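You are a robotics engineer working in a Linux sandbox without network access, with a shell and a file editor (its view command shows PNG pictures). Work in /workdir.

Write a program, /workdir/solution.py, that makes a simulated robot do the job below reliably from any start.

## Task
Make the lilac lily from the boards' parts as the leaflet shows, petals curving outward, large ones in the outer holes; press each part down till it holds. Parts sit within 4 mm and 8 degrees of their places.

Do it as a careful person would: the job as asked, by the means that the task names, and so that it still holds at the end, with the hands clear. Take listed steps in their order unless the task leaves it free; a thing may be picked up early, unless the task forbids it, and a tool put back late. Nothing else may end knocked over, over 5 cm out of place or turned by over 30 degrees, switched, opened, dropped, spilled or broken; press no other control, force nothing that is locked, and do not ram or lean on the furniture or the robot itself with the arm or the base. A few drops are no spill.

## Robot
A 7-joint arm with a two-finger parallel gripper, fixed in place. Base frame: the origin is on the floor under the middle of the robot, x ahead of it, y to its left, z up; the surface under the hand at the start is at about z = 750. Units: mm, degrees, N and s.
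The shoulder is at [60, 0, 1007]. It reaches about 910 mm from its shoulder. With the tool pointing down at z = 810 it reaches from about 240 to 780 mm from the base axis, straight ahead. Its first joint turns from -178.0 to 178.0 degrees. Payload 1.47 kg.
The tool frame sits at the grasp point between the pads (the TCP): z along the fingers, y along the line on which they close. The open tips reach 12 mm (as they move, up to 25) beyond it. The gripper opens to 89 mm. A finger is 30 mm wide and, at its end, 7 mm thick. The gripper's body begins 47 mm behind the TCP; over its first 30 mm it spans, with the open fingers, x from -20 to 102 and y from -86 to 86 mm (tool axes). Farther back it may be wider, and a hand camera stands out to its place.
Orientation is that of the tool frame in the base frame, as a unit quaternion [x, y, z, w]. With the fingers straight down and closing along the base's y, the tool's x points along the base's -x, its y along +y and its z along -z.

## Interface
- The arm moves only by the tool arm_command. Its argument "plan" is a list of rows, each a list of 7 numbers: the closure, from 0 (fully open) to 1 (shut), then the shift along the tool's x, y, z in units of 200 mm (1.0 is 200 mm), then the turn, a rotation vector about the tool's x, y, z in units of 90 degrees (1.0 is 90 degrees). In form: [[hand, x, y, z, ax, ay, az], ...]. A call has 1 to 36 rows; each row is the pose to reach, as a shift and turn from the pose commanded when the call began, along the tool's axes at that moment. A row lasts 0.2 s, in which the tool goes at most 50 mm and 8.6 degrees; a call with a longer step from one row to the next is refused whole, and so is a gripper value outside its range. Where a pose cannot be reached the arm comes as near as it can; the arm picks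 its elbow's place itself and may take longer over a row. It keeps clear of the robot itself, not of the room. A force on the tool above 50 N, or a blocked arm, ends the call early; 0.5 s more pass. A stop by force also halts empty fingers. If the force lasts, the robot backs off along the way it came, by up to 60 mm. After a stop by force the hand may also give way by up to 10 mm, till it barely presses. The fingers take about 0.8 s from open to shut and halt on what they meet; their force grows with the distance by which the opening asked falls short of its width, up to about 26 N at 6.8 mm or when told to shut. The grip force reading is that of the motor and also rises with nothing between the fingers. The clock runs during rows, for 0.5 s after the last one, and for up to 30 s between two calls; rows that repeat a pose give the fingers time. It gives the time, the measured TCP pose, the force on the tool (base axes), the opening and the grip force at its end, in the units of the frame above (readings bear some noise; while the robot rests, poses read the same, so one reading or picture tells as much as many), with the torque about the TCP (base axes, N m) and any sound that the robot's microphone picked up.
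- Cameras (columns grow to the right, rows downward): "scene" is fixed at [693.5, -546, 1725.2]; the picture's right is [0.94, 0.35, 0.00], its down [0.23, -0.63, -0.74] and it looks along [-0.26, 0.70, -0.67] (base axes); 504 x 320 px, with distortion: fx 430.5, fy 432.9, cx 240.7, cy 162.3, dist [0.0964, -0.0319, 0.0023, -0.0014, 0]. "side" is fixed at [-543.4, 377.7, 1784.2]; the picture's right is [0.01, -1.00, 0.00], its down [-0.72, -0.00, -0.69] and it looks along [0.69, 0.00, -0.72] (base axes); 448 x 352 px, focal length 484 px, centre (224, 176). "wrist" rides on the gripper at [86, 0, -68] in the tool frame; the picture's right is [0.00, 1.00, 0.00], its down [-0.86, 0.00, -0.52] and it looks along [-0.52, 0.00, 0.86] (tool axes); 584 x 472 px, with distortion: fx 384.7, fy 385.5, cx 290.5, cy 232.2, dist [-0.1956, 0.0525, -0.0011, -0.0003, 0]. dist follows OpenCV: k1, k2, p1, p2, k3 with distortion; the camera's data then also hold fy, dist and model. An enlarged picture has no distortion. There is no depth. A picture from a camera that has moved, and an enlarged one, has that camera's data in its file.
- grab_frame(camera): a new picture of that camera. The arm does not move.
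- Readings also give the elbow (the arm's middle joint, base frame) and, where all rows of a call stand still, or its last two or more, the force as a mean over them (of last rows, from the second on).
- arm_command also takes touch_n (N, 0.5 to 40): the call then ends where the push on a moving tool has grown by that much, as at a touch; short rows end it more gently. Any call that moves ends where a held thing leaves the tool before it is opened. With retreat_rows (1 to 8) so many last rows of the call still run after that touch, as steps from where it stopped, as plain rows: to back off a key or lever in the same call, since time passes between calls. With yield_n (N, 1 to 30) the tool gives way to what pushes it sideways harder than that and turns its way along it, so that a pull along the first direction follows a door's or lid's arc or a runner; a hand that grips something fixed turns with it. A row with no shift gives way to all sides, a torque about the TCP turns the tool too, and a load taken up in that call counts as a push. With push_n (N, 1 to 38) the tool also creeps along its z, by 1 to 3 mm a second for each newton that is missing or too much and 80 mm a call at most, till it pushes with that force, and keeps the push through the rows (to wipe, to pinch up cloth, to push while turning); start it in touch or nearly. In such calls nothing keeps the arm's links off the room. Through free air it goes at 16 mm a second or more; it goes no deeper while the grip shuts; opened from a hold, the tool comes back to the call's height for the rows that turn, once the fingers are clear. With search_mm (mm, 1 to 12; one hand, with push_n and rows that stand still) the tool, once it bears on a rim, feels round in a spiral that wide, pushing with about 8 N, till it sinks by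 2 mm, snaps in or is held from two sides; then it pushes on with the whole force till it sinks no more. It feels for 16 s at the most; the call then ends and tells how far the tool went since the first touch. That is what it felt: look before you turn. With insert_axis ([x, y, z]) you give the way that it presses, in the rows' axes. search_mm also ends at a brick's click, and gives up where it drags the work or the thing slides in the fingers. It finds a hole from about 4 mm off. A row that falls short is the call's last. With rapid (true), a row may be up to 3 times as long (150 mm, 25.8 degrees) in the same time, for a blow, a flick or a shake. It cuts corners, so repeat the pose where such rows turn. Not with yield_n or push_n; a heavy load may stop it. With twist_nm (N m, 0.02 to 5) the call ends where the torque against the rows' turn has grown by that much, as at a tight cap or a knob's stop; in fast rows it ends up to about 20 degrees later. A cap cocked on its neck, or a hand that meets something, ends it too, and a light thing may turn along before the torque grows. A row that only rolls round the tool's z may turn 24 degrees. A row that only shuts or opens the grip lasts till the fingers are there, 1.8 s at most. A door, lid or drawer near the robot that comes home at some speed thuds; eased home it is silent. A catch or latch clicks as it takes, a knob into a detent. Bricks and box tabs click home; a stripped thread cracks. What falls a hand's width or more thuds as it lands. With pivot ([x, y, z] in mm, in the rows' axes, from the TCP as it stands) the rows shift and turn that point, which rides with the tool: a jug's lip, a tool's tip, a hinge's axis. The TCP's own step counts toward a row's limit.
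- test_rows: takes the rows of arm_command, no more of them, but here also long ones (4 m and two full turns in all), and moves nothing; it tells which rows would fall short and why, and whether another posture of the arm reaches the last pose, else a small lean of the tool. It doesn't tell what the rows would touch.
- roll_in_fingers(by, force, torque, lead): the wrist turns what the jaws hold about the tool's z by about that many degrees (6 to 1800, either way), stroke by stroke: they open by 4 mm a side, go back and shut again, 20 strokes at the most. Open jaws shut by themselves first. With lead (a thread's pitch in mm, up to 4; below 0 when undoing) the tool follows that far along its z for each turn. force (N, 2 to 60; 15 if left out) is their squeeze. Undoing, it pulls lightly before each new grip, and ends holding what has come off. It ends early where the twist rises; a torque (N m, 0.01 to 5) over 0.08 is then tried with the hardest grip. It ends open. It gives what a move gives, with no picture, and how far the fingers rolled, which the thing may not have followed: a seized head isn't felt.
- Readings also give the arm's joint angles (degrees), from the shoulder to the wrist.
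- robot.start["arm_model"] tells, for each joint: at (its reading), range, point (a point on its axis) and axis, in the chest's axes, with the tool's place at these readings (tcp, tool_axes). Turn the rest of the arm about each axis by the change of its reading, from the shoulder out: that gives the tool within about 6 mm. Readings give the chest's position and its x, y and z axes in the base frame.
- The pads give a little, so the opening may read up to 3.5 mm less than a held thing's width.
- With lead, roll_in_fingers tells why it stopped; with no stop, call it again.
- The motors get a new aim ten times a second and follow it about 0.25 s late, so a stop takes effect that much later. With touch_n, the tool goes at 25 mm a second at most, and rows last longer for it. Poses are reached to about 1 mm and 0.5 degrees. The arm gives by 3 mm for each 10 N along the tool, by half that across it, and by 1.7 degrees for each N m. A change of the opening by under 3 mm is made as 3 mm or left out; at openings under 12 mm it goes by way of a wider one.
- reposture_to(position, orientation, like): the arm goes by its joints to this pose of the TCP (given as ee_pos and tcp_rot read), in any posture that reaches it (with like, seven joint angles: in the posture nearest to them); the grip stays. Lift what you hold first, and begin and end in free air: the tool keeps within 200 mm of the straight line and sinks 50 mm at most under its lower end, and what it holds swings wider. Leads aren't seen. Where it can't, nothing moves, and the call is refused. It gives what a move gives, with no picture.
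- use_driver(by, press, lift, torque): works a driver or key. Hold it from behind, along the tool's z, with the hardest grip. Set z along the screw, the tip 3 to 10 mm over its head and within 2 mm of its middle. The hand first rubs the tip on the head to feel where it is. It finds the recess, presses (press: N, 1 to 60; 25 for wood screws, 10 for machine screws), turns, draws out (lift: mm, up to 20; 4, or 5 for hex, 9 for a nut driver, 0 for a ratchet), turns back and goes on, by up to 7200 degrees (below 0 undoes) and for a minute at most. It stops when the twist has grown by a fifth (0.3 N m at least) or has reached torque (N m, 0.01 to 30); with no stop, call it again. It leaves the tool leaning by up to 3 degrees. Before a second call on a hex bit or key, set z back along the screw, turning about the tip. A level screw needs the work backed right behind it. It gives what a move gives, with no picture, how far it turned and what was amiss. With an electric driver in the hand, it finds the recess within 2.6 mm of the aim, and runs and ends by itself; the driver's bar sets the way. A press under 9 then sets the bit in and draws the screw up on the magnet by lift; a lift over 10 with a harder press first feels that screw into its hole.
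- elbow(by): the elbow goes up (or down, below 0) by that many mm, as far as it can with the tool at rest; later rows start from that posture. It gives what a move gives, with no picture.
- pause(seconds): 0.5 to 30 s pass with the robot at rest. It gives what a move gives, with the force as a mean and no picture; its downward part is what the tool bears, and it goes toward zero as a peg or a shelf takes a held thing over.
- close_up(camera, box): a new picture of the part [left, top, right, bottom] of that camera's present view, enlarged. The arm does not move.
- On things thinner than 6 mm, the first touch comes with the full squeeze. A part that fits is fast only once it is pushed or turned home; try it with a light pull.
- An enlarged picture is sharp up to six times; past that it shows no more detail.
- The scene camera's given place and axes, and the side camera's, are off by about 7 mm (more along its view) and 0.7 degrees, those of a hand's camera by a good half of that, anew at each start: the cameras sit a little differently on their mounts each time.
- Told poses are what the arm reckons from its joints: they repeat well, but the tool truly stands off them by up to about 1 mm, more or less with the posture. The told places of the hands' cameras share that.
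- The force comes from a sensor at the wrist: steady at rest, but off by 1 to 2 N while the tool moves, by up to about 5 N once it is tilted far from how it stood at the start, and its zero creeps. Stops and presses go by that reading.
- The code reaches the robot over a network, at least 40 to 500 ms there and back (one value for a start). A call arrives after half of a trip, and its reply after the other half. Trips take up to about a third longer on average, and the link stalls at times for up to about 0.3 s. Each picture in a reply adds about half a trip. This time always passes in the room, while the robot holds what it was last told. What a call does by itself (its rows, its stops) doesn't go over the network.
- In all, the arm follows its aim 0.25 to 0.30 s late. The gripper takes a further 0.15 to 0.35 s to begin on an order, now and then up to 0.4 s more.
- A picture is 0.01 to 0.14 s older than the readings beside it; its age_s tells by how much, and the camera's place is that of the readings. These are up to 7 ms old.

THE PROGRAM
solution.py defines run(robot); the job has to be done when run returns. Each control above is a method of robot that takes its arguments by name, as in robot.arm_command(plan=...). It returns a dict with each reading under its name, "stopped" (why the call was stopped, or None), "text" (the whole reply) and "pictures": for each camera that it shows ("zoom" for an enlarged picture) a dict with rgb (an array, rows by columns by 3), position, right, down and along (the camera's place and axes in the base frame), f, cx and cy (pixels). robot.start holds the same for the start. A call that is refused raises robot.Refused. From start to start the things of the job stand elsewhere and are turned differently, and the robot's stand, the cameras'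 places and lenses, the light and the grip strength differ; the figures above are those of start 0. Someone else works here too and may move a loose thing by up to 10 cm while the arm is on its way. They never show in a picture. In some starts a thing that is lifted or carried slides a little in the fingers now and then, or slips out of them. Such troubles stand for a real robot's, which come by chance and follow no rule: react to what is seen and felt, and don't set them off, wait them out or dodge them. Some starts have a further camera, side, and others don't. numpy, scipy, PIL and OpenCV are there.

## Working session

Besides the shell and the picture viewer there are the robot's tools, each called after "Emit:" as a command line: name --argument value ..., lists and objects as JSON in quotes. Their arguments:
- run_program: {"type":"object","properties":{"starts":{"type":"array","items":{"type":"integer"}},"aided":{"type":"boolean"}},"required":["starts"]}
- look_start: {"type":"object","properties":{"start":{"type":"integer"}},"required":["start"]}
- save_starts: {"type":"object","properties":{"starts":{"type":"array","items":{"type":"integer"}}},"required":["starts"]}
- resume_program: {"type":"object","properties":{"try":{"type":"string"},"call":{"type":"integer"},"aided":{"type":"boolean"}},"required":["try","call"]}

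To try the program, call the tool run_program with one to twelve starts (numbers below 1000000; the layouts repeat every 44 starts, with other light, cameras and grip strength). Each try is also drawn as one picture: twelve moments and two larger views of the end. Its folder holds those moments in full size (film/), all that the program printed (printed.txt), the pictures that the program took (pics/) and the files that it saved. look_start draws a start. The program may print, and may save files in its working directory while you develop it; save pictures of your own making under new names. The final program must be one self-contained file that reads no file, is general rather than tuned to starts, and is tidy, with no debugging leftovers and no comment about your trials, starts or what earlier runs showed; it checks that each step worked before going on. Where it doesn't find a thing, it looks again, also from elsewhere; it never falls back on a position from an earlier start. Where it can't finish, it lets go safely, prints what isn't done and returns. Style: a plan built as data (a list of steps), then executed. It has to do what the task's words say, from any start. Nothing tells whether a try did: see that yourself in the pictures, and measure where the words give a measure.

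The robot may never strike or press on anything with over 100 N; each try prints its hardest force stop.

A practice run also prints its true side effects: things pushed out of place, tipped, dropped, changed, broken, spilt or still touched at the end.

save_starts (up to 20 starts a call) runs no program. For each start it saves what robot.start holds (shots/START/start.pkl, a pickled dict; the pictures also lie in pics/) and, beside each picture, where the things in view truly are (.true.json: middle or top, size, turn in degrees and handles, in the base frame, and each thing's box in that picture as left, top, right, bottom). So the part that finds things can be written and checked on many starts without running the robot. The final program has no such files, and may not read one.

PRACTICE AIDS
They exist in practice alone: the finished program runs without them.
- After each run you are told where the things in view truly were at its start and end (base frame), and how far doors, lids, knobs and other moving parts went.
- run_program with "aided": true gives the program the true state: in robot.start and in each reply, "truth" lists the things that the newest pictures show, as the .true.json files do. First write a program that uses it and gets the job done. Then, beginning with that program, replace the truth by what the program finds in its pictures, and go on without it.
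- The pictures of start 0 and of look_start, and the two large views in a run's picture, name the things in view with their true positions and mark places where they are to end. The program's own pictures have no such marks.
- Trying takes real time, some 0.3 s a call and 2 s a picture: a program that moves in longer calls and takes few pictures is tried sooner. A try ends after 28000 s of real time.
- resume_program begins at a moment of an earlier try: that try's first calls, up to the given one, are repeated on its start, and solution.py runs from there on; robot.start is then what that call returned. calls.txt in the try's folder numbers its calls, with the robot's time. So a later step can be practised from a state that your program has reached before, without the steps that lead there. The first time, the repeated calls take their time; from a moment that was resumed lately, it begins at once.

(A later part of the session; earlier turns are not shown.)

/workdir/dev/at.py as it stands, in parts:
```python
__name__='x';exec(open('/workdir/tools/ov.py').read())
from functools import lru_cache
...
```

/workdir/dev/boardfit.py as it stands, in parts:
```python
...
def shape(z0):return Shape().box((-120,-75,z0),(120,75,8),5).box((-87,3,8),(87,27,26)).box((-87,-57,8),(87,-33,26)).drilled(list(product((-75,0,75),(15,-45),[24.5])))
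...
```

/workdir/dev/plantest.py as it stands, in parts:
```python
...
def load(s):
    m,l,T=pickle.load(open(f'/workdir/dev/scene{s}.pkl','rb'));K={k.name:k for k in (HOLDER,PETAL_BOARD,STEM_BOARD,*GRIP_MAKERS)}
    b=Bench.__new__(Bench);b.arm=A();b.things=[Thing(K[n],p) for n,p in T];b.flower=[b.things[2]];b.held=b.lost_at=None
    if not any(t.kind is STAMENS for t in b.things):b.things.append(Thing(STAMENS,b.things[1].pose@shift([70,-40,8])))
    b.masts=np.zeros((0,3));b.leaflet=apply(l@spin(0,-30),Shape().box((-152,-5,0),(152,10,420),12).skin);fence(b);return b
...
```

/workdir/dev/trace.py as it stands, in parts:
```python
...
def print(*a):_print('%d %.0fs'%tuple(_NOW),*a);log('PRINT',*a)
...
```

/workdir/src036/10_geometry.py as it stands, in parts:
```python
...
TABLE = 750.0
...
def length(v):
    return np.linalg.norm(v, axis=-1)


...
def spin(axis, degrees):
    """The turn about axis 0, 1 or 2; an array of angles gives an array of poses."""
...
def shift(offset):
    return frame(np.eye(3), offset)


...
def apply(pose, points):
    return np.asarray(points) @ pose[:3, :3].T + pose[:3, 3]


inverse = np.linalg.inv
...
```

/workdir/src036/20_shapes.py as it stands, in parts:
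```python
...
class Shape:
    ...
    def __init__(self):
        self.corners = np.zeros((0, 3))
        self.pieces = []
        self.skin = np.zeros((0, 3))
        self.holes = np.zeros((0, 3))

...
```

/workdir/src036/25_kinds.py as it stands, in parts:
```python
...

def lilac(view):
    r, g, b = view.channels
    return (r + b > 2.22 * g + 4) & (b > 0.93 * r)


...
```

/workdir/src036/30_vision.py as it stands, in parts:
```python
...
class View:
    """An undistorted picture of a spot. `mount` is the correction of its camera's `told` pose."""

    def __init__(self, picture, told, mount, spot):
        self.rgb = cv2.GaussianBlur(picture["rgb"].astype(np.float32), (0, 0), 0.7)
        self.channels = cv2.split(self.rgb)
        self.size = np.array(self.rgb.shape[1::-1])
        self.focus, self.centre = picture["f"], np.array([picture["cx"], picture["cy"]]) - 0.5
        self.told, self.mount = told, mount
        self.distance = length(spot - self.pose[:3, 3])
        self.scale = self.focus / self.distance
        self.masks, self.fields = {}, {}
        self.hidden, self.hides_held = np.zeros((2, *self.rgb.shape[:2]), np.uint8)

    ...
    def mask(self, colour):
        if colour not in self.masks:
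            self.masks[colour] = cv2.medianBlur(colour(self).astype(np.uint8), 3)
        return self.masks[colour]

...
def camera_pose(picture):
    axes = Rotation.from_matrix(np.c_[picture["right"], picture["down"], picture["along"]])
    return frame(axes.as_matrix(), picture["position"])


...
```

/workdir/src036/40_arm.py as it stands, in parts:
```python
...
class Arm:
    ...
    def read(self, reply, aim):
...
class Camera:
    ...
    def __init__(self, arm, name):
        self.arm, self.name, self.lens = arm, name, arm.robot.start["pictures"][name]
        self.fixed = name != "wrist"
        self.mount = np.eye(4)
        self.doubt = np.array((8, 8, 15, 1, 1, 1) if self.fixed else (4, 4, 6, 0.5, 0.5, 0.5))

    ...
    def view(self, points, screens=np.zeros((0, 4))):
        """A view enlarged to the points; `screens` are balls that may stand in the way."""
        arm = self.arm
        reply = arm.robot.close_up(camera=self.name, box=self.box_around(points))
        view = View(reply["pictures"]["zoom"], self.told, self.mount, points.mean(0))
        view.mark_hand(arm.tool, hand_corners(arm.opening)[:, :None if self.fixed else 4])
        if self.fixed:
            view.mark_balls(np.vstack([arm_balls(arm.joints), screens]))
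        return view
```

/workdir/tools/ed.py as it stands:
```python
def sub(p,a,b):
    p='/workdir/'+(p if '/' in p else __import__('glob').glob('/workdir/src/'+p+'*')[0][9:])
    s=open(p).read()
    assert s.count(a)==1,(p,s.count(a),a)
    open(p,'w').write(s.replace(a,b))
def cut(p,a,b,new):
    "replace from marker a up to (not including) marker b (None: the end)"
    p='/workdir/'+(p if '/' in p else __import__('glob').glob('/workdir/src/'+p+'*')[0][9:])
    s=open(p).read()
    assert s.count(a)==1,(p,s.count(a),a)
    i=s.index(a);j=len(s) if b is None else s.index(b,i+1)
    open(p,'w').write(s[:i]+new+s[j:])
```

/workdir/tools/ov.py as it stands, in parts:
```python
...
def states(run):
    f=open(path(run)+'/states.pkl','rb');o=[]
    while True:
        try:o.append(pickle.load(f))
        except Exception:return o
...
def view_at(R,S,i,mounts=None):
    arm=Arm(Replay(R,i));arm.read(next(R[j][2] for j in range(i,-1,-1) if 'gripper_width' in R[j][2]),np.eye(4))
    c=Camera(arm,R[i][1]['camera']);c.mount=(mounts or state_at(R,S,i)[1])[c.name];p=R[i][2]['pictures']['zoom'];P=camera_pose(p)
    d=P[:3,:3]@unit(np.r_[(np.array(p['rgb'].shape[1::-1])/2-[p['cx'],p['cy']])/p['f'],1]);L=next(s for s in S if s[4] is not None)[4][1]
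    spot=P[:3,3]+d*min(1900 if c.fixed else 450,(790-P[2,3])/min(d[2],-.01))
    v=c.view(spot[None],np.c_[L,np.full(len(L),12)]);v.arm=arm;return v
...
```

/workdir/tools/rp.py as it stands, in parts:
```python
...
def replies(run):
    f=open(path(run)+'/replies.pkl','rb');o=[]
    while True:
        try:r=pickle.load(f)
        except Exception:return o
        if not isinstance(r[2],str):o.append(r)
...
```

```bash
cd /workdir && python tools/ov.py 3 0.8 036_start45:13,15,24,26,14,12; grep -h '< take_stock' runs/03[1-6]*/log.txt | sed 's/ \+/ /g; s/array//g' | cut -c1-190
```

```text
 26 31.3 < take_stock [([-1.8, -2.7, 1.9, 0. , 0.2, 0.2]), ([-1.4, 1.5, 2.1, 0.5, 0.7, 0.7]), ([-0.9, 3.2, -7. , 0.1, 0. , -0.3])]
 26 27.5 < take_stock [([-2. , 1.4, 9.3, 0.2, -0.2, 0.3]), ([-4.1, 2. , -5. , -0.2, -0.7, -1.2]), ([-0.1, 0.4, -3.5, 0.4, 0.1, 0.1])]
 26 28.7 < take_stock [([ 0.4, -1.9, 5.3, 0.1, -0.1, 0.4]), ([-0.7, 10. , 0.6, -0.3, -0. , -0.1]), ([-0. , -2.7, -3.1, 0.1, -0.6, -0.3])]
 26 26.9 < take_stock [([ 1.1, 2.1, 8.5, 0.4, -0.1, 0.6]), ([-0.4, 7.3, 0.8, -0.4, -0.9, 0.3]), ([-1.7, 5.8, 0.6, -0. , 0. , 0.3])]
 26 27.4 < take_stock [([-1.9, -0.9, 4.5, 0.2, 0.3, -0.2]), ([ 1.8, 4.4, -8.7, 0.6, -0.8, -0.3]), ([ 1.7, -2. , -3.6, -0.2, -0. , -0.1])]
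 26 31.9 < take_stock [([-1.6, -0.7, 1.7, 0. , 0.1, -0.1]), ([ -0.1, 3.1, -12.4, 0.6, -0.3, -0.3]), ([-1.7, 0.3, 8. , 0.1, 0. , -0.1])]
 27 36.7 < take_stock [([ 2.1, -3.3, -2.9, 0.2, -0.3, -0.2]), ([ -1.2, -5.6, -16.3, -0.1, 0.7, 0.2]), ([ 9.4, 4.2, 3.1, -0. , -0.2, 0.2])]
 28 27.1 < take_stock [([-3.8, -0.7, -2.9, 0.1, 0. , -0.1]), ([-7. , 4.4, -0.7, 0.6, 0.1, -0.1]), ([-0.5, 3.7, -0.3, -0.3, 0. , -0.1])]
 26 27.1 < take_stock [([-1.3, 3.5, -2.7, -0.1, -0.6, 0.1]), ([-3.1, 1.9, 4.6, -0.1, 0.3, -0.8]), ([ 5.1, 0.1, -5.3, -0.4, -0.4, 0.2])]
 26 30.3 < take_stock [([-3.4, -4.4, -0.3, -0.3, 0.3, -0. ]), ([ 4.6, 4.8, -8.3, -0.4, -0.5, -0.3]), ([ 8.1, 7.9, -0.7, 0.5, -0.5, -0.1])]
 26 28.2 < take_stock [([-1.6, -0.1, -5.4, -0.1, 0.2, -0.1]), ([-1.6, -1.9, 6. , -0.1, 0.2, 0. ]), ([ 5.6, -2.4, -5.4, -0.1, -0. , 0.1])]
 26 33.1 < take_stock [([-0.8, -3.3, -2. , 0. , 0.3, 0.2]), ([-4. , 7.3, -8.3, -0.1, 0.1, 0.2]), ([ 3.6, 2.5, 3. , -0.3, -0.6, -0.1])]
 28 28.7 < take_stock [([ 1.3, -5. , -6.2, 0.2, -0. , 0.3]), ([ -3.4, -0.8, -12.6, 0.4, 1.2, -0.8]), ([ 0.2, -1.5, 3.8, 0.2, 0.4, -0. ])]
 26 28.0 < take_stock [([-3.5, 1. , -3.9, -0.1, -0. , -0.2]), ([-6.5, 5.9, 1.8, -0. , 0.6, -0.3]), ([ 2.6, 2.2, -1.1, -0.3, 0.2, 0.4])]
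 26 27.3 < take_stock [([ 1.9, -2.2, -5.3, -0.3, 0.1, 0. ]), ([ 3.1, -8.1, 3. , 0.4, 0.5, -0. ]), ([ 1.2, -1.2, -8.9, 0.1, 0.3, 0.1])]
 26 26.2 < take_stock [([ 3.3, 0.5, -1.9, 0.1, -0. , 0.2]), ([-0.4, -1.5, -0.3, -0.4, 0.5, -0.6]), ([ 3. , -4.5, -4.5, -0.4, -0.1, -0.1])]
 28 29.6 < take_stock [([-0.1, 0.2, 2.7, 0.1, -0.1, 0.3]), ([-3.6, -2.4, 4.5, -0.1, 0.1, -0.4]), ([-1. , 2.6, -0.2, 0.1, 0. , -0.3])]
 26 30.6 < take_stock [([-3.2, -1.9, -9.2, 0.4, 0. , 0.1]), ([ -3.8, 4.7, -10.2, -0.2, -0.4, -0.5]), ([-12.4, 0.8, 2.5, 0.1, -0.1, 0.1])]
 26 26.7 < take_stock [([ 0.4, -0.8, -1.9, -0.2, 0.1, -0.3]), ([-1.9, 2.3, -8.1, -0.3, 0.2, -0.7]), ([-2.2, 2.1, 7.4, 0.1, 0.4, 0.3])]
 26 26.6 < take_stock [([-0.2, -2.9, -4.2, -0.1, -0.4, 0.3]), ([ 2. , 4.5, 5.2, 0.6, 0.4, -0. ]), ([ 7.5, -3.1, -0. , -0.2, -0. , -0. ])]
 26 25.4 < take_stock [([ 0.9, -4. , -2.9, 0.5, -0.2, 0.2]), ([ -8.6, 0.6, -10. , -0.3, 0.4, -0.2]), ([-2.1, 4.1, 2.7, 0.3, 0.1, 0.2])]
 27 33.0 < take_stock [([ 2.5, 0.5, 5.4, -0.1, 0. , 0.1]), ([-0.3, -4.3, 1.1, 0.1, 0.4, -0.3]), ([ 2. , 6.3, -6.3, 0. , 0.4, 0.3])]
 26 28.5 < take_stock [([-2.7, -4. , -0.6, -0.3, 0.2, -0. ]), ([ 6. , 4.5, -8.5, -0.4, -0.6, -0.3]), ([ 6.3, 2.4, -0.2, 0.2, -0.4, -0.1])]
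 26 26.6 < take_stock [([-1. , 0.7, -5.6, -0. , 0.1, -0.1]), ([-0.4, -2.4, 6.2, -0.1, 0.2, -0. ]), ([ 8.2, -2.7, -5.2, -0.1, -0.1, 0.1])]
 26 27.7 < take_stock [([-0.4, -1.7, 2.9, -0. , 0.4, 0.1]), ([-5.4, 0.3, -6.2, 0.2, 0.3, -0.1]), ([-3.7, 0.8, 0.4, 0.4, 0.4, -0.1])]
 26 37.6 < take_stock [([ 1. , 1.3, -4.7, -0.3, 0.2, 0.3]), ([-4.7, -0.1, -5.1, -0.3, 0.2, -0. ]), ([ 0.2, -3.2, 0.4, -0.4, 0.3, 0.2])]
 26 25.6 < take_stock [([ 0.8, -0.9, -2.3, -0.2, 0.1, -0.3]), ([-0.6, 2.6, -8.9, -0.3, 0.1, -0.7]), ([-2.3, 2.6, 6.5, 0.1, 0.4, 0.3])]
 26 29.1 < take_stock [([ 3.2, -1.1, -2.4, 0.1, -0. , 0.7]), ([ -0.8, -9.3, -11. , 0.1, -0.4, 0.1]), ([ 6.6, -6.9, -5.1, -0.2, 0.1, -0.4])]
 26 25.9 < take_stock [([ 1.5, -2.6, 1.2, -0.2, -0.3, -0.1]), ([ 1.8, 1.5, -1.9, -0.4, -0. , -0.2]), ([ 4.2, 0.4, -5.7, 0. , -0.4, -0.1])]
 26 33.0 < take_stock [([-0.2, -1.3, -1.4, -0.2, 0.5, 0.5]), ([-10.1, -6.3, -8.1, -0.2, 0.1, 0.1]), ([-1.1, -1.7, 4.9, -0.2, -0.2, -0.4])]
 27 27.8 < take_stock [([ 3.2, -0.8, -6.3, 0.2, -0.4, 0. ]), ([-0.3, 0.5, 15.9, 0.2, -0.7, -0.6]), ([-4.5, -5.7, -4.3, -0.4, -0.1, 0.3])]
 26 30.8 < take_stock [([-2.5, -3.6, -7.1, -0.3, -0.3, -0.1]), ([ 3.5, -1.6, 1.2, -0.7, -0.1, 0.8]), ([ 4.2, -1.5, 0.7, -0.1, 0.5, -0.1])]
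 27 32.7 < take_stock [([ 3.1, 0.6, 6.3, -0.1, -0. , 0.1]), ([ 0.6, -4.8, 3. , 0. , 0.3, -0.2]), ([ 3.6, 6. , -3.9, 0. , 0.4, 0.3])]
 26 29.9 < take_stock [([-2.6, -4.4, -0.4, -0.3, 0.2, -0.1]), ([ 4.9, 4.3, -8.3, -0.4, -0.5, -0.2]), ([ 7.2, 2.9, -0.2, 0.2, -0.5, -0.1])]
 26 30.9 < take_stock [([ 4.7, -1.1, -1.7, 0.2, -0.2, 0.6]), ([ -2. , -10.3, -10.5, 0.1, -0.4, 0.1]), ([ 5.5, -7.5, -4.1, -0.2, 0.1, -0.4])]
 27 35.0 < take_stock [([-1.4, 2.5, -7.2, 0.3, 0.2, 0. ]), ([ 0.6, 4.5, -75.1, -0.3, -1.5, -2.1]), ([ 0.3, 1.1, 0.2, 0.2, -0.2, -0.3])]
 26 26.9 < take_stock [([ 0.3, -0.1, 2.9, 0.1, 0.1, 0.1]), ([-6.2, 1.7, 8.4, 0.3, 0.4, -0.3]), ([ 3.2, -2. , 11.6, -0.2, -0.4, 0.2])]
 26 26.4 < take_stock [([ 1.8, -2.9, 1.1, -0.3, -0.4, -0.1]), ([ 2.5, 1. , -2.2, -0.5, -0.1, -0.2]), ([ 4.9, 2.2, -4.9, 0.1, -0.4, -0.1])]
 26 38.0 < take_stock [([ 1.3, -1.4, -1.6, 0. , -0.1, 0.1]), ([ 4.1, 5.4, 5.2, -0.4, 1.3, -0.6]), ([ 1.4, -0.6, -1.7, 0.3, 0.1, -0.1])]
 27 27.4 < take_stock [([ 2.1, -0.6, -6.4, 0.2, -0.3, 0.1]), ([-1.1, 1.4, 16. , 0.3, -0.7, -0.6]), ([-5.4, -6.1, -3.4, -0.5, -0. , 0.4])]
```

View /workdir/view/m.png

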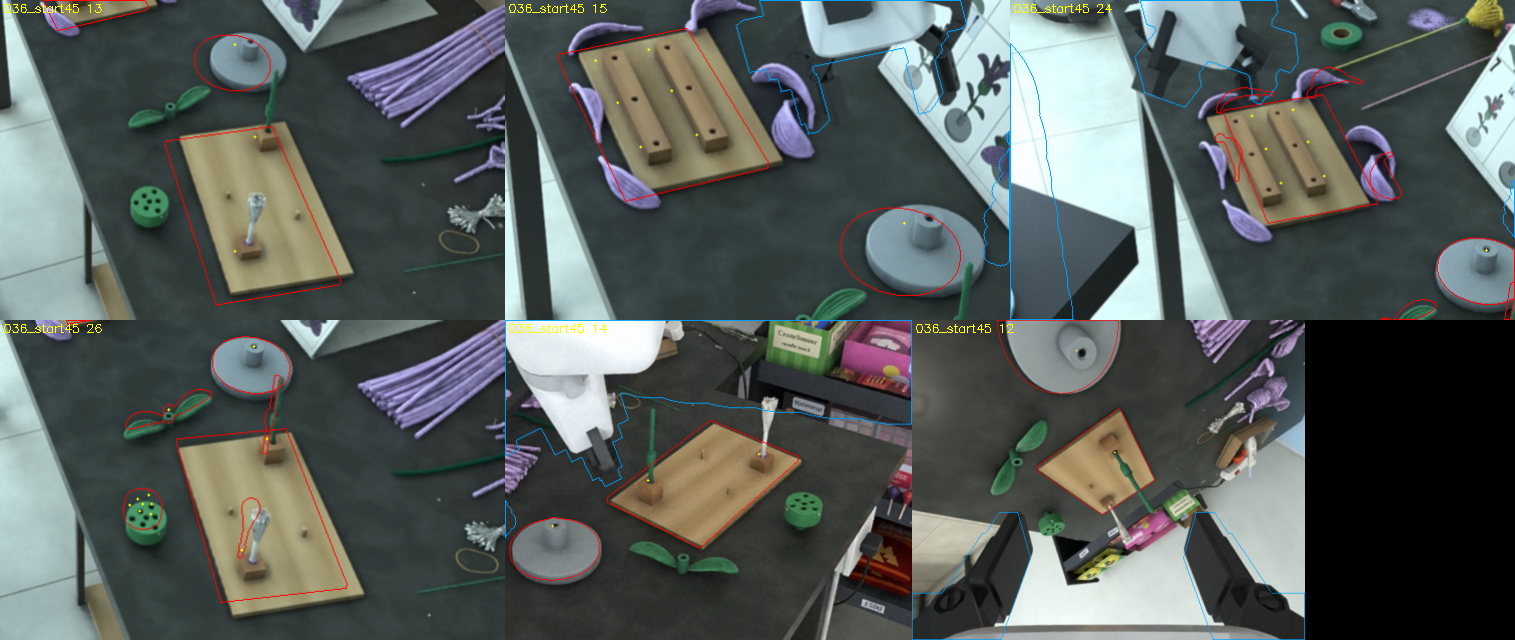

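```bash
cd /workdir && ls shots | sort -n | tr '\n' ' '; ls shots/0 shots/0/pics; python - <<'E'
import sys;sys.argv=['x']
__name__='x'
exec(open('/workdir/tools/ov.py').read())
R=replies('036_start45');S=states('036_start45')
v=view_at(R,S,26);im=v.rgb
for n,(x,y) in dict(board=(290,200),board2=(310,250),table=(100,100),holder=(230,55),block=(250,250)).items():
    print(n,im[int(y/0.8)-3:int(y/0.8)+3,int(x/0.8)-3:int(x/0.8)+3].mean((0,1)))
print(v.mask(wood).mean())
E
head -c 900 shots/0/pics/000_scene.true.json; cat dev/green.py
```

```text
0 1 2 3 4 5 6 7 8 9 10 11 12 13 14 15 16 17 18 19 20 21 22 23 24 25 26 27 28 29 44 45 53 57 68 98 143 188 233 278 323 368 413 458 503 4400 8801 13202 17603 44004 88005 132006 440007 880008 shots/0:
pics
start.pkl

shots/0/pics:
000_scene.json
000_scene.png
000_scene.true.json
000_side.json
000_side.png
000_side.true.json
000_wrist.json
000_wrist.png
000_wrist.true.json
board [51.  60.2 59.3]
board2 [56.8 67.5 67.2]
table [44.7 54.6 54.1]
holder [43.1 53.2 54.9]
block [51.7 62.1 60.5]
0.00681693785142061
{"time_s": 0.0, "things": [{"name": "iron stem holder", "centre": [392.0, 353.0, 775.0], "size": [110.0, 110.0, 50.0], "yaw": 10.0, "tilt": 0, "foot_top_z": [750.0, 800.0], "box": [233, 174, 268, 202]}, {"name": "green leaf pair", "centre": [661.0, 179.0, 770.0], "size": [137.0, 23.0, 25.0], "yaw": -79.0, "tilt": 0, "foot_top_z": [758.0, 783.0], "box": [319, 232, 329, 274]}, {"name": "large lily petal", "centre": [148.0, 611.0, 763.0], "size": [37.0, 73.0, 77.0], "yaw": -64.0, "tilt": 60, "foot_top_z": [708.0, 818.0], "box": [197, 116, 224, 125]}, {"name": "large lily petal", "centre": [79.0, 557.0, 759.0], "size": [37.0, 73.0, 77.0], "yaw": 66.0, "tilt": 70, "foot_top_z": [714.0, 804.0], "box": [179, 118, 198, 133]}, {"name": "large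 lily petal", "centre": [300.0, 513.0, 758.0], "size": [37.0, 73.0, 77.0], "yaw": -118.0, "tilt": 65, "foot_top_z": [708.0, 808.0], "box": [230, 142, 251, 15exec(open('/workdir/dev/holds.py').read())
for d in sorted(glob.glob('/workdir/runs/03[012]_start*'))[int(sys.argv[1][1])::2]:
    run=d.split('/')[-1];R,S=RS(run);n=S[0][0];b=bench_at(run,n);M={c.name:c.mount for c in [b.wrist,*b.fixed]}
    C=[j for j in range(n+1) if R[j][0]=='close_up'];sb=b.the(STEM_BOARD)
    V=min(([view_at(R,S,j,M) for j in c] for c in (C[-14:-9],C[-7:-2])),key=lambda V:sum(length(v.pose[:3,3]+400*v.pose[:3,2]-sb.middle) for v in V[:3]))
    b.things=[t for t in b.things if t.kind.colour not in (green,white)];t0=time.process_time();b.find_parts(green,V,sb.middle,270);o=''
    for th in b.things:
        if th.kind.colour is green:
            t=next(filter(None,(truth(R,j,th) for j in range(n,2,-1))));o+=' | %s %.1f tilt %.0f/%d'%(th.kind.name,length(mid(th)-t['centre']),between(th.pose[:3,2],Z),t['tilt'])+(' yaw %.0f'%((heading(th.pose[:3,0])-t['yaw']+60)%120-60) if th.kind is CALYX else '')
    print(run[2:],'cpu %.0f'%(time.process_time()-t0),o)
```

Emit:
save_starts --starts '[88,89,90,91,92,93,94,95,96,97,99,100,101,102,103,104,105,106,107,108]'

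```text
shots/88: start.pkl, pics/000_scene.true.json, pics/000_wrist.true.json, pics/000_side.true.json
shots/89: start.pkl, pics/000_scene.true.json, pics/000_wrist.true.json, pics/000_side.true.json
shots/90: start.pkl, pics/000_scene.true.json, pics/000_wrist.true.json, pics/000_side.true.json
shots/91: start.pkl, pics/000_scene.true.json, pics/000_wrist.true.json, pics/000_side.true.json
shots/92: start.pkl, pics/000_scene.true.json, pics/000_wrist.true.json, pics/000_side.true.json
shots/93: start.pkl, pics/000_scene.true.json, pics/000_wrist.true.json, pics/000_side.true.json
shots/94: start.pkl, pics/000_scene.true.json, pics/000_wrist.true.json, pics/000_side.true.json
shots/95: start.pkl, pics/000_scene.true.json, pics/000_wrist.true.json, pics/000_side.true.json
shots/96: start.pkl, pics/000_scene.true.json, pics/000_wrist.true.json, pics/000_side.true.json
shots/97: start.pkl, pics/000_scene.true.json, pics/000_wrist.true.json, pics/000_side.true.json
shots/99: start.pkl, pics/000_scene.true.json, pics/000_wrist.true.json, pics/000_side.true.json
shots/100: start.pkl, pics/000_scene.true.json, pics/000_wrist.true.json, pics/000_side.true.json
shots/101: start.pkl, pics/000_scene.true.json, pics/000_wrist.true.json, pics/000_side.true.json
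shots/102: start.pkl, pics/000_scene.true.json, pics/000_wrist.true.json, pics/000_side.true.json
shots/103: start.pkl, pics/000_scene.true.json, pics/000_wrist.true.json, pics/000_side.true.json
shots/104: start.pkl, pics/000_scene.true.json, pics/000_wrist.true.json, pics/000_side.true.json
shots/105: start.pkl, pics/000_scene.true.json, pics/000_wrist.true.json, pics/000_side.true.json
shots/106: start.pkl, pics/000_scene.true.json, pics/000_wrist.true.json, pics/000_side.true.json
shots/107: start.pkl, pics/000_scene.true.json, pics/000_wrist.true.json, pics/000_side.true.json
shots/108: start.pkl, pics/000_scene.true.json, pics/000_wrist.true.json, pics/000_side.true.json
```

Emit:
save_starts --starts '[109,110,111,112,113,114,115,116,117,132,133,134,135,136,137,138,139,140,141,142]'

```text
shots/109: start.pkl, pics/000_scene.true.json, pics/000_wrist.true.json, pics/000_side.true.json
shots/110: start.pkl, pics/000_scene.true.json, pics/000_wrist.true.json, pics/000_side.true.json
shots/111: start.pkl, pics/000_scene.true.json, pics/000_wrist.true.json, pics/000_side.true.json
shots/112: start.pkl, pics/000_scene.true.json, pics/000_wrist.true.json, pics/000_side.true.json
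shots/113: start.pkl, pics/000_scene.true.json, pics/000_wrist.true.json, pics/000_side.true.json
shots/114: start.pkl, pics/000_scene.true.json, pics/000_wrist.true.json, pics/000_side.true.json
shots/115: start.pkl, pics/000_scene.true.json, pics/000_wrist.true.json, pics/000_side.true.json
shots/116: start.pkl, pics/000_scene.true.json, pics/000_wrist.true.json, pics/000_side.true.json
shots/117: start.pkl, pics/000_scene.true.json, pics/000_wrist.true.json, pics/000_side.true.json
shots/132: start.pkl, pics/000_scene.true.json, pics/000_wrist.true.json, pics/000_side.true.json
shots/133: start.pkl, pics/000_scene.true.json, pics/000_wrist.true.json, pics/000_side.true.json
shots/134: start.pkl, pics/000_scene.true.json, pics/000_wrist.true.json, pics/000_side.true.json
shots/135: start.pkl, pics/000_scene.true.json, pics/000_wrist.true.json, pics/000_side.true.json
shots/136: start.pkl, pics/000_scene.true.json, pics/000_wrist.true.json, pics/000_side.true.json
shots/137: start.pkl, pics/000_scene.true.json, pics/000_wrist.true.json, pics/000_side.true.json
shots/138: start.pkl, pics/000_scene.true.json, pics/000_wrist.true.json, pics/000_side.true.json
shots/139: start.pkl, pics/000_scene.true.json, pics/000_wrist.true.json, pics/000_side.true.json
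shots/140: start.pkl, pics/000_scene.true.json, pics/000_wrist.true.json, pics/000_side.true.json
shots/141: start.pkl, pics/000_scene.true.json, pics/000_wrist.true.json, pics/000_side.true.json
shots/142: start.pkl, pics/000_scene.true.json, pics/000_wrist.true.json, pics/000_side.true.json
```

Emit:
save_starts --starts '[144,145,146,147,148,149,150,151,152,153,154,155,156,157,158,159,160,161,176,177]'

```text
shots/144: start.pkl, pics/000_scene.true.json, pics/000_wrist.true.json, pics/000_side.true.json
shots/145: start.pkl, pics/000_scene.true.json, pics/000_wrist.true.json, pics/000_side.true.json
shots/146: start.pkl, pics/000_scene.true.json, pics/000_wrist.true.json, pics/000_side.true.json
shots/147: start.pkl, pics/000_scene.true.json, pics/000_wrist.true.json, pics/000_side.true.json
shots/148: start.pkl, pics/000_scene.true.json, pics/000_wrist.true.json, pics/000_side.true.json
shots/149: start.pkl, pics/000_scene.true.json, pics/000_wrist.true.json, pics/000_side.true.json
shots/150: start.pkl, pics/000_scene.true.json, pics/000_wrist.true.json, pics/000_side.true.json
shots/151: start.pkl, pics/000_scene.true.json, pics/000_wrist.true.json, pics/000_side.true.json
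shots/152: start.pkl, pics/000_scene.true.json, pics/000_wrist.true.json, pics/000_side.true.json
shots/153: start.pkl, pics/000_scene.true.json, pics/000_wrist.true.json, pics/000_side.true.json
shots/154: start.pkl, pics/000_scene.true.json, pics/000_wrist.true.json, pics/000_side.true.json
shots/155: start.pkl, pics/000_scene.true.json, pics/000_wrist.true.json, pics/000_side.true.json
shots/156: start.pkl, pics/000_scene.true.json, pics/000_wrist.true.json, pics/000_side.true.json
shots/157: start.pkl, pics/000_scene.true.json, pics/000_wrist.true.json, pics/000_side.true.json
shots/158: start.pkl, pics/000_scene.true.json, pics/000_wrist.true.json, pics/000_side.true.json
shots/159: start.pkl, pics/000_scene.true.json, pics/000_wrist.true.json, pics/000_side.true.json
shots/160: start.pkl, pics/000_scene.true.json, pics/000_wrist.true.json, pics/000_side.true.json
shots/161: start.pkl, pics/000_scene.true.json, pics/000_wrist.true.json, pics/000_side.true.json
shots/176: start.pkl, pics/000_scene.true.json, pics/000_wrist.true.json, pics/000_side.true.json
shots/177: start.pkl, pics/000_scene.true.json, pics/000_wrist.true.json, pics/000_side.true.json
```

Emit:
save_starts --starts '[178,179,180,181,182,183,184,185,186,187,189,190,191,192,193,194,195,196,197,198]'

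```text
shots/178: start.pkl, pics/000_scene.true.json, pics/000_wrist.true.json, pics/000_side.true.json
shots/179: start.pkl, pics/000_scene.true.json, pics/000_wrist.true.json, pics/000_side.true.json
shots/180: start.pkl, pics/000_scene.true.json, pics/000_wrist.true.json, pics/000_side.true.json
shots/181: start.pkl, pics/000_scene.true.json, pics/000_wrist.true.json, pics/000_side.true.json
shots/182: start.pkl, pics/000_scene.true.json, pics/000_wrist.true.json, pics/000_side.true.json
shots/183: start.pkl, pics/000_scene.true.json, pics/000_wrist.true.json, pics/000_side.true.json
shots/184: start.pkl, pics/000_scene.true.json, pics/000_wrist.true.json, pics/000_side.true.json
shots/185: start.pkl, pics/000_scene.true.json, pics/000_wrist.true.json, pics/000_side.true.json
shots/186: start.pkl, pics/000_scene.true.json, pics/000_wrist.true.json, pics/000_side.true.json
shots/187: start.pkl, pics/000_scene.true.json, pics/000_wrist.true.json, pics/000_side.true.json
shots/189: start.pkl, pics/000_scene.true.json, pics/000_wrist.true.json, pics/000_side.true.json
shots/190: start.pkl, pics/000_scene.true.json, pics/000_wrist.true.json, pics/000_side.true.json
shots/191: start.pkl, pics/000_scene.true.json, pics/000_wrist.true.json, pics/000_side.true.json
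shots/192: start.pkl, pics/000_scene.true.json, pics/000_wrist.true.json, pics/000_side.true.json
shots/193: start.pkl, pics/000_scene.true.json, pics/000_wrist.true.json, pics/000_side.true.json
shots/194: start.pkl, pics/000_scene.true.json, pics/000_wrist.true.json, pics/000_side.true.json
shots/195: start.pkl, pics/000_scene.true.json, pics/000_wrist.true.json, pics/000_side.true.json
shots/196: start.pkl, pics/000_scene.true.json, pics/000_wrist.true.json, pics/000_side.true.json
shots/197: start.pkl, pics/000_scene.true.json, pics/000_wrist.true.json, pics/000_side.true.json
shots/198: start.pkl, pics/000_scene.true.json, pics/000_wrist.true.json, pics/000_side.true.json
```

```bash
cd /workdir && cat > dev/cast.py <<'E'
exec(open('/workdir/dev/off.py').read())
import json,os
np.set_printoptions(precision=2)
def proj(p,pts):
    s=apply(inverse(camera_pose(p)),pts);r=s[:,:2]/np.maximum(s[:,2:],1)
    k=np.polyval([*p.get('dist',[0,0])[1::-1],1],length(r)**2);px=r*k[:,None]*p['f']+[p['cx'],p['cy']]
    ok=(s[:,2]>1)&(length(r)<1)&(px>0).all(1)&(px<np.array(p['rgb'].shape[1::-1])-1).all(1)
    return px[ok].round().astype(int)
def cols(p,pts):
    px=proj(p,pts);return cv2.GaussianBlur(p['rgb'].astype(np.float32),(0,0),.7)[px[:,1],px[:,0]]
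D=[]
for s in sorted(os.listdir('shots'),key=int):
    st=pickle.load(open(f'shots/{s}/start.pkl','rb'));T={}
    for c in st['pictures']:
        for t in json.load(open(f'shots/{s}/pics/000_{c}.true.json'))['things']:T[t['name'],tuple(t['centre'])]=t
    T=list(T.values())
    for c,p in st['pictures'].items():
        d=dict(s=s,c=c,p=p,T=T)
        B=[shift([*t['centre'][:2],758])@spin(2,t['yaw']) for t in T if t['name'] in('stem board','petal board')]
        stem=[t for t in T if t['name']=='taped lily stem']
        if stem:B.append(shift([*stem[0]['centre'][:2],758])@spin(2,stem[0]['yaw'])@shift([85,-35,0]))
        g=np.array(list(product(range(-100,101,6),range(-55,56,6),[0])))
        w=np.vstack([cols(p,apply(b,g)) for b in B]) if B else []
        if len(w)>200:
            w=w[w[:,0]>1.25*w[:,2]]
            if len(w)>100:d['wood']=w
        g=np.array([(x,y,-8) for x,y in product(range(-200,201,8),range(-110,160,8)) if abs(x)>145 or abs(y)>100])
        w=np.vstack([cols(p,apply(b,g)) for b in B]) if B else []
        if len(w)>200:
            w=w[w[:,1]<np.percentile(w[:,1],50)];d['table']=np.median(w,0)*1.;d['tabler']=np.median(w/w[:,1:2].clip(1),0)
        h=[t for t in T if 'holder' in t['name']]
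        if h:
            w=cols(p,h[0]['centre']+spin(2,range(0,360,6))[:,:3,:3]@[32,0,-9])
            if len(w)>30:d['holder']=np.median(w,0)
        D.append(d)
if __name__=='__main__':
  for c in ('scene','side','wrist'):
    E=[d for d in D if d['c']==c and 'wood' in d and 'table' in d];print(c,len(E))
    P=lambda n,x:print('  %-22s'%n,np.percentile(x,[0,2,10,50,90,98,100]))
    rg=np.array([np.percentile(d['wood'][:,0]/d['wood'][:,1],20) for d in E]);t=np.array([d['tabler'] for d in E])
    rb=np.array([np.percentile((d['wood'][:,0]-d['wood'][:,2])/d['wood'][:,1],20) for d in E])
    P('wood r/g p20',rg);P('wood r-b p20',rb);P('table r/g',t[:,0]);P('table b/g',t[:,2]);P('table r+b/g',t[:,0]+t[:,2]);P('wood r/g balanced',rg/t[:,0])
    P('wood r-b bal',[np.percentile((d['wood'][:,0]/d['tabler'][0]-d['wood'][:,2]/d['tabler'][2])/d['wood'][:,1],20) for d in E])
    P('table g',[d['table'][1] for d in E]);P('wood g',[np.median(d['wood'][:,1]) for d in E])
    H=[d for d in E if 'holder' in d];h=np.array([d['holder']/d['holder'][1]/d['tabler'] for d in H])
    P('holder g',[d['holder'][1] for d in H]);P('holder/table',[d['holder'][1]/d['table'][1] for d in H]);P('holder r bal',h[:,0]);P('holder b bal',h[:,2])
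    print('  low:',[(d['s'],round(float(x),3)) for x,d in zip(rg,E) if x<1.085])
E
python dev/cast.py
```

```text
scene 134
  wood r/g p20           [1.05 1.1  1.14 1.2  1.27 1.33 1.42]
  wood r-b p20           [0.27 0.35 0.4  0.5  0.6  0.66 0.77]
  table r/g              [0.83 0.88 0.92 0.98 1.05 1.09 1.19]
  table b/g              [0.8  0.82 0.85 0.9  0.96 1.   1.08]
  table r+b/g            [1.8  1.82 1.83 1.88 1.93 1.96 2.02]
  wood r/g balanced      [1.15 1.17 1.2  1.23 1.25 1.27 1.29]
  wood r-b bal           [0.36 0.39 0.41 0.45 0.47 0.51 0.51]
  table g                [28.42 29.5  36.58 42.91 50.75 57.13 85.85]
  wood g                 [ 70.76  77.85  86.91 106.09 123.71 136.74 193.49]
  holder g               [ 75.87  77.35  93.94 115.6  134.19 156.06 210.02]
  holder/table           [1.92 2.13 2.36 2.68 2.93 3.13 3.23]
  holder r bal           [0.94 0.96 0.97 0.99 1.01 1.02 1.02]
  holder b bal           [1.06 1.07 1.08 1.1  1.12 1.13 1.14]
  low: [('45', 1.046)]
side 134
  wood r/g p20           [1.09 1.12 1.15 1.2  1.26 1.3  1.34]
  wood r-b p20           [0.3  0.34 0.4  0.49 0.58 0.65 0.68]
  table r/g              [0.87 0.9  0.93 0.98 1.04 1.08 1.1 ]
  table b/g              [0.8  0.82 0.86 0.91 0.97 0.98 1.02]
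  table r+b/g            [1.8  1.82 1.84 1.88 1.93 1.97 2.01]
  wood r/g balanced      [1.16 1.17 1.19 1.23 1.25 1.27 1.33]
  wood r-b bal           [0.26 0.35 0.39 0.44 0.48 0.49 0.57]
  table g                [18.65 32.52 37.73 44.75 52.09 62.39 69.94]
  wood g                 [ 66.06  77.89  89.71 108.74 125.44 142.86 144.58]
  holder g               [ 65.79  86.93  99.36 117.9  136.74 152.39 156.23]
  holder/table           [1.9  2.09 2.38 2.65 2.91 3.11 3.53]
  holder r bal           [0.95 0.96 0.97 0.99 1.01 1.02 1.04]
  holder b bal           [1.03 1.05 1.07 1.09 1.11 1.13 1.14]
  low: []
wrist 134
  wood r/g p20           [1.09 1.12 1.15 1.21 1.27 1.31 1.34]
  wood r-b p20           [0.33 0.36 0.42 0.5  0.6  0.65 0.68]
  table r/g              [0.88 0.9  0.93 0.98 1.04 1.07 1.1 ]
  table b/g              [0.79 0.83 0.86 0.91 0.96 0.99 1.07]
  table r+b/g            [1.81 1.83 1.85 1.89 1.93 1.95 2.  ]
  wood r/g balanced      [1.19 1.19 1.21 1.23 1.26 1.28 1.28]
  wood r-b bal           [0.38 0.41 0.43 0.45 0.49 0.5  0.51]
  table g                [27.13 34.73 38.32 45.56 52.78 58.4  62.45]
  wood g                 [ 77.39  81.95  88.87 111.47 135.23 147.88 170.51]
  holder g               [ 56.11  96.11 106.39 123.95 145.36 156.29 166.65]
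  holder/table           [1.09 2.43 2.53 2.76 3.02 3.11 3.29]
  holder r bal           [0.96 0.97 0.98 0.99 1.   1.   1.02]
  holder b bal           [1.05 1.06 1.07 1.09 1.11 1.12 1.13]
  low: []
```

```bash
cd /workdir && cat > /tmp/c2.py <<'E'
__name__='x'
exec(open('/workdir/dev/cast.py').read())
def pix(p,pts):
    size=np.array(p['rgb'].shape[1::-1]);s=apply(inverse(camera_pose(p)),pts);r=(s[:,:2]/np.maximum(s[:,2:],1)).clip(-1,1)
    k=np.polyval([*p.get('dist',[0,0])[1::-1],1],length(r)**2);return (r*k[:,None]*p['f']+[p['cx'],p['cy']]),size
G=np.array([apply(spin(2,a),[r,0,TABLE]) for a,r in product(range(-40,81,2),range(400,701,10))])
def A(p):
    px,size=pix(p,G);px=px[((px>0)&(px<size)).all(1)].astype(int)
    w=cv2.blur(p['rgb'].astype(np.float32),(5,5))[px[:,1],px[:,0]]+1e-3
    w=w[w[:,1]<=np.percentile(w[:,1],40)];return np.median(w/w[:,1:2],0),len(w)
def B(p):
    w=cv2.blur(p['rgb'].astype(np.float32),(5,5)).reshape(-1,3)
    w=w[(w[:,1]>22)&(w[:,1]<=max(60,np.percentile(w[:,1],30)))];return np.median(w/w[:,1:2],0),len(w)
for f in (A,B):
  for c in ('scene','side','wrist'):
    E=[d for d in D if d['c']==c];r=[f(d['p']) for d in E];e=np.array([x[0]/d['tabler'] for x,d in zip(r,E)])
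    print(f.__name__,c,min(x[1] for x in r),np.percentile(e[:,0],[0,5,50,95,100]),np.percentile(e[:,2],[0,5,50,95,100]))
    print('     wood r/g',np.percentile([np.percentile(d['wood'][:,0]/d['wood'][:,1],20)/x[0][0] for x,d in zip(r,E)],[0,5,50,95,100]),'holder b',np.percentile([d['holder'][2]/d['holder'][1]/x[0][2] for x,d in zip(r,E) if 'holder' in d],[0,5,50,95,100]))
E
python /tmp/c2.py
```

```text
A scene 447 [0.96 0.99 1.   1.02 1.03] [0.98 0.99 1.   1.01 1.02]
     wood r/g [1.13 1.19 1.22 1.25 1.27] holder b [1.07 1.08 1.1  1.13 1.15]
A side 473 [0.98 0.99 1.01 1.03 1.03] [0.98 0.99 1.   1.02 1.04]
     wood r/g [1.14 1.17 1.22 1.25 1.3 ] holder b [1.04 1.05 1.1  1.12 1.13]
A wrist 264 [0.99 1.   1.01 1.01 1.02] [0.96 0.98 0.99 1.01 1.04]
     wood r/g [1.19 1.2  1.22 1.27 1.28] holder b [1.01 1.07 1.1  1.12 1.13]
B scene 46437 [0.96 1.   1.01 1.03 1.04] [0.99 0.99 1.   1.02 1.03]
     wood r/g [1.13 1.18 1.22 1.24 1.27] holder b [1.06 1.07 1.09 1.11 1.13]
B side 44339 [0.99 1.   1.01 1.03 1.05] [0.98 0.99 1.01 1.02 1.05]
     wood r/g [1.14 1.17 1.21 1.24 1.26] holder b [1.04 1.06 1.09 1.11 1.13]
B wrist 76485 [0.99 1.   1.01 1.01 1.02] [0.98 0.99 1.   1.01 1.02]
     wood r/g [1.18 1.2  1.22 1.26 1.27] holder b [1.05 1.07 1.09 1.11 1.12]
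```

```bash
cd /workdir && cat > /tmp/c2.py <<'E'
__name__='x'
exec(open('/workdir/dev/cast.py').read())
for lo,hi in ((10,30),(15,40),(5,25)):
  def f(p):
    w=cv2.blur(p['rgb'].astype(np.float32),(5,5)).reshape(-1,3)
    a,b=np.percentile(w[:,1],(lo,hi));w=w[(w[:,1]>=a)&(w[:,1]<=b)];return np.median(w,0)
  for c in ('scene','side','wrist'):
    E=[d for d in D if d['c']==c and 'holder' in d];r=[f(d['p']) for d in E];q=[0,2,50,98,100]
    print(lo,hi,c,np.median(r,0),'table',np.percentile([d['table'][1]/x[1] for x,d in zip(r,E)],q),'holder',np.percentile([d['holder'][1]/x[1] for x,d in zip(r,E)],q))
    print('     wood r/g',np.percentile([np.percentile(d['wood'][:,0]/d['wood'][:,1],20)/x[0]*x[1] for x,d in zip(r,E)],q),'holder b',np.percentile([d['holder'][2]/d['holder'][1]/x[2]*x[1] for x,d in zip(r,E)],q))
print(sorted((round(float(d['holder'][1])),round(float(d['table'][1])),d['s'],d['c']) for d in D if 'holder' in d and (d['holder'][1]<85 or d['holder'][1]>160 or d['holder'][1]<2.1*d['table'][1])))
E
python /tmp/c2.py
```

```text
10 30 scene [47.08 47.3  43.36] table [0.82 0.83 0.92 1.03 1.05] holder [1.61 1.99 2.43 2.85 2.91]
     wood r/g [1.13 1.17 1.21 1.25 1.26] holder b [1.04 1.06 1.09 1.12 1.13]
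10 30 side [49.56 49.54 45.64] table [0.66 0.72 0.92 1.05 1.14] holder [1.67 1.96 2.41 2.76 2.82]
     wood r/g [1.13 1.15 1.21 1.24 1.27] holder b [1.04 1.05 1.08 1.11 1.12]
10 30 wrist [44.12 44.94 40.6 ] table [0.94 0.94 1.01 1.06 1.07] holder [1.11 2.51 2.77 3.19 3.33]
     wood r/g [1.18 1.19 1.22 1.27 1.27] holder b [1.04 1.05 1.08 1.11 1.12]
15 40 scene [53.34 53.14 48.82] table [0.66 0.67 0.83 0.93 0.94] holder [1.49 1.77 2.18 2.63 2.66]
     wood r/g [1.1  1.15 1.2  1.24 1.26] holder b [1.02 1.03 1.08 1.14 1.18]
15 40 side [56.28 55.9  51.5 ] table [0.5  0.54 0.81 0.96 1.03] holder [1.32 1.53 2.13 2.53 2.58]
     wood r/g [1.1  1.13 1.19 1.23 1.26] holder b [1.01 1.04 1.08 1.12 1.13]
15 40 wrist [46.54 47.18 42.7 ] table [0.88 0.89 0.96 1.01 1.02] holder [1.06 2.37 2.64 3.03 3.07]
     wood r/g [1.18 1.19 1.22 1.27 1.28] holder b [1.06 1.06 1.09 1.11 1.12]
5 25 scene [44.82 44.66 40.9 ] table [0.87 0.9  0.97 1.11 1.12] holder [1.69 2.12 2.58 3.   3.06]
     wood r/g [1.13 1.17 1.21 1.25 1.27] holder b [1.06 1.06 1.09 1.12 1.13]
5 25 side [45.96 46.94 43.04] table [0.81 0.83 0.97 1.13 1.23] holder [2.04 2.15 2.56 2.98 3.03]
     wood r/g [1.14 1.15 1.21 1.25 1.28] holder b [1.04 1.05 1.09 1.12 1.13]
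5 25 wrist [42.18 42.52 38.92] table [0.98 1.   1.06 1.12 1.12] holder [1.16 2.61 2.9  3.36 3.57]
     wood r/g [1.18 1.18 1.21 1.26 1.27] holder b [1.04 1.04 1.08 1.11 1.12]
[(56, 51, '15', 'wrist'), (66, 19, '27', 'side'), (76, 31, '133', 'scene'), (77, 29, '115', 'scene'), (77, 29, '186', 'scene'), (77, 36, '2', 'scene'), (78, 41, '139', 'scene'), (83, 30, '22', 'scene'), (84, 33, '198', 'side'), (93, 48, '152', 'scene'), (100, 52, '158', 'side'), (129, 61, '6', 'side'), (134, 65, '181', 'side'), (139, 70, '413', 'side'), (162, 58, '154', 'scene'), (163, 62, '6', 'wrist'), (163, 63, '458', 'scene'), (167, 58, '9', 'wrist'), (210, 86, '147', 'scene')]
```

```bash
cd /workdir && PYTHONPATH=tools python - <<'E'
from ed import *
sub('25','''def lilac(view):''','''def colour_gains(rgb):
    """What evens out a camera's brightness and colour cast, going by the dark grey table."""
    pixels = cv2.blur(rgb.astype(np.float32), (5, 5)).reshape(-1, 3)
    dark = pixels[pixels[:, 1].argsort()[len(pixels) // 20:len(pixels) // 4]]
    return np.float32([44, 44.5, 40.7]) / np.median(dark, 0)


def lilac(view):''')
sub('30','''    def __init__(self, picture, told, mount, spot):
        self.rgb = cv2.GaussianBlur(picture["rgb"].astype(np.float32), (0, 0), 0.7)''','''    def __init__(self, picture, camera, spot):
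        self.rgb = cv2.GaussianBlur(picture["rgb"] * camera.gains, (0, 0), 0.7)''')
sub('30','self.told, self.mount = told, mount','self.told, self.mount = camera.told, camera.mount')
sub('40','self.mount = np.eye(4)\n','self.gains, self.mount = colour_gains(self.lens["rgb"]), np.eye(4)\n')
sub('40','View(reply["pictures"]["zoom"], self.told, self.mount, points.mean(0))','View(reply["pictures"]["zoom"], self, points.mean(0))')
E
grep -n 'View(' dev/*.py tools/*.py | cut -c1-120; python tools/lg.py 036_start28 575 640 | cut -c1-200 | grep -v recognise
```

```text
dev/percept.py:6:    V=[View(r['pictures']['zoom'],88.8,mount) for n,k,r in R if n=='close_up'];O=V[:3]
578 in_hand 0.79 sc 0.48 small err[1.3 -2 -2] tilt 90/90 yaw -69/126
578 < check_hold [0 -0.2 -1.6 -7 0.9 5]
580 < find_again holder err[-2.3 -0.9 -0.7] tilt 0/0 yaw -6/-40 cpu 2.1
580 ! refused reposture_to it found no way there; nothing moved [94.4 10.2 10.8 124.6 -66.6 71.7 -56] from [92.7 17.2 0.7 123.8 -58.8 29 99.1]
583 > line_up board [-75 15 9.5] final=False up [0 0 100] yaw 60
586 in_hand 0.69 sc 0.47 small err[0.3 1 -1.9] tilt 15/13 yaw 20/15
586 < check_hold [1.1 -0.3 -1.1 -7.9 -0.5 6.3]
586 fit confirm 0.80 [-0.4 -1 -0.6 0 0 1.6] board err[0.7 0.3 -0.6] tilt 0/0 yaw -39/-38
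587 r5 {touch_n: 4} [127.1 467.6 852.2] F [-2.3 0.9 3.5] w 4.40 25.50
588 r10 {touch_n: 3} [127.4 467.7 838.6] F [-2.3 0.8 3.4] w 4.40 25.70 TOUCH
588 < lower False h 13.0
589 r6 {push_n: 9.5} [127.5 467.7 830.3] F [-2.5 0.8 3.4] w 4.40 25.60
592 in_hand 0.57 sc 0.47 small err[1.1 1.4 -1.9] tilt 14/12 yaw 21/17
592 < check_hold [1.8 -0.2 -0.4 -7.3 -2.8 6.7]
592 fit confirm 0.41 [-0.3 -0.4 -0.4 0 0 0] board err[0.4 -0.1 -1.1] tilt 0/0 yaw -39/-38
595 < find_again board err[-1.4 -2.3 -1] tilt 0/0 yaw -38/-38
596 r5 [127.1 467.4 871.3] F [-2.6 1.2 2.5] w 4.40 25.60
596 PRINT small: it did not find the hole
598 < find_again holder err[-2.3 -0.9 -0.7] tilt 0/0 yaw -6/-40
599 > line_up board [0 15 9.5] final=False up [0 0 100] yaw 60
602 in_hand 0.71 sc 0.47 small err[1.3 1.6 -1.2] tilt 14/13 yaw 22/18
602 < check_hold [1.6 -0.1 -0.3 -7.1 -2.5 6.4]
602 fit confirm 0.76 [-0.1 0.1 0.7 0 0 0.2] board err[-1.6 -2.2 -0.3] tilt 0/0 yaw -38/-38
603 r4 {touch_n: 4} [181.9 418.3 853.3] F [-2.2 1.2 3.2] w 4.40 26.00
604 r10 {touch_n: 3} [182.7 417.8 843.4] F [-2.3 0.7 3.2] w 4.40 25.80 TOUCH
604 < lower False h 16.3
605 r6 {push_n: 9.2} [182.9 418.2 842.6] F [-2.3 -0.6 8.6] w 4.40 25.40
606 r1 [183 418.2 842.9] F [-2.3 -0.1 6.5] w 4.40 26.50
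607 r6 {push_n: 9.2, search_mm: 4} [181.3 413.5 841.3] F [0.8 1.3 11.5] w 4.40 25.70
608 r1 [180.5 413.2 841.4] F [-0.2 1.4 8.2] w 4.10 25.60
609 r1 [179.7 413.1 842.3] F [-1.3 1.8 6.8] w 4.40 25.40
612 in_hand 0.81 sc 0.47 small err[1.1 1 -1.7] tilt 15/13 yaw 20/15
612 < check_hold [1.9 -0.2 -0.5 -8.5 -4.1 7.3]
612 fit confirm 0.71 [-0.4 -0.9 0.3 0 0 0.2] board err[-5 0.9 0] tilt 0/0 yaw -38/-38
613 r4 [179.9 411.9 871.1] F [-2.2 0.7 3.3] w 4.10 25.90
613 PRINT small: it did not find the hole
615 < find_again holder err[-2.3 -0.9 -0.7] tilt 0/0 yaw -6/-40
616 > line_up board [-75 15 9.5] final=False up [0 0 100] yaw 60
619 in_hand 0.79 sc 0.46 small err[1.1 1.8 -2.5] tilt 13/11 yaw 22/18
619 < check_hold [2 -0.1 -0.3 -7.6 -3.7 6.3]
619 fit confirm 0.41 [0.1 -0.1 0.5 0 0 0.3] board err[-5 0.8 0.6] tilt 0/0 yaw -37/-38
622 < find_again board err[-1.1 -2.6 0.7] tilt 0/0 yaw -38/-38
623 r4 {touch_n: 4} [127.2 460.1 854.3] F [-2.3 0.6 3.2] w 4.40 25.90
624 r10 {touch_n: 3} [126.7 459.7 842.9] F [-2.6 0.8 3.6] w 4.40 25.50 TOUCH
624 < lower False h 14.9
625 r6 {push_n: 9.2} [127.1 460.2 842.2] F [-2.5 -0.9 9.3] w 4.40 25.60
626 r1 [127.3 460.1 842.5] F [-2.2 0.1 6.3] w 4.40 26.50
627 r6 {push_n: 9.2, search_mm: 4} [122.9 461.6 840.5] F [-2.5 -3.4 11.7] w 4.40 26.30
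628 r1 [122.9 462.2 841.4] F [-1.7 -0.8 7.8] w 4.10 25.70
629 r1 [122.8 463.3 842.6] F [-2.6 1.5 5.4] w 4.40 25.90
632 in_hand 0.78 sc 0.47 small err[1.3 1.9 -1.9] tilt 16/13 yaw 19/15
632 < check_hold [2.3 -0.1 -0.2 -8.3 -5.8 7.2]
632 fit confirm 0.85 [-0.8 1 -0.7 0 0 0.8] board err[-1 -2.5 -0] tilt 0/0 yaw -37/-37
633 r4 [122.2 462.4 872.3] F [-2.4 0.9 3.5] w 4.40 26.30
633 PRINT small: it did not find the hole
635 < find_again holder err[-2.3 -0.9 -0.7] tilt 0/0 yaw -6/-40
638 > line_up board [-191 55 12] final=False up [-82 -52 20] yaw -130
```

```bash
cd /workdir && python tools/ov.py 3 0.85 036_start28:584-586,590-592,600-602
```

```text
(no output)
```

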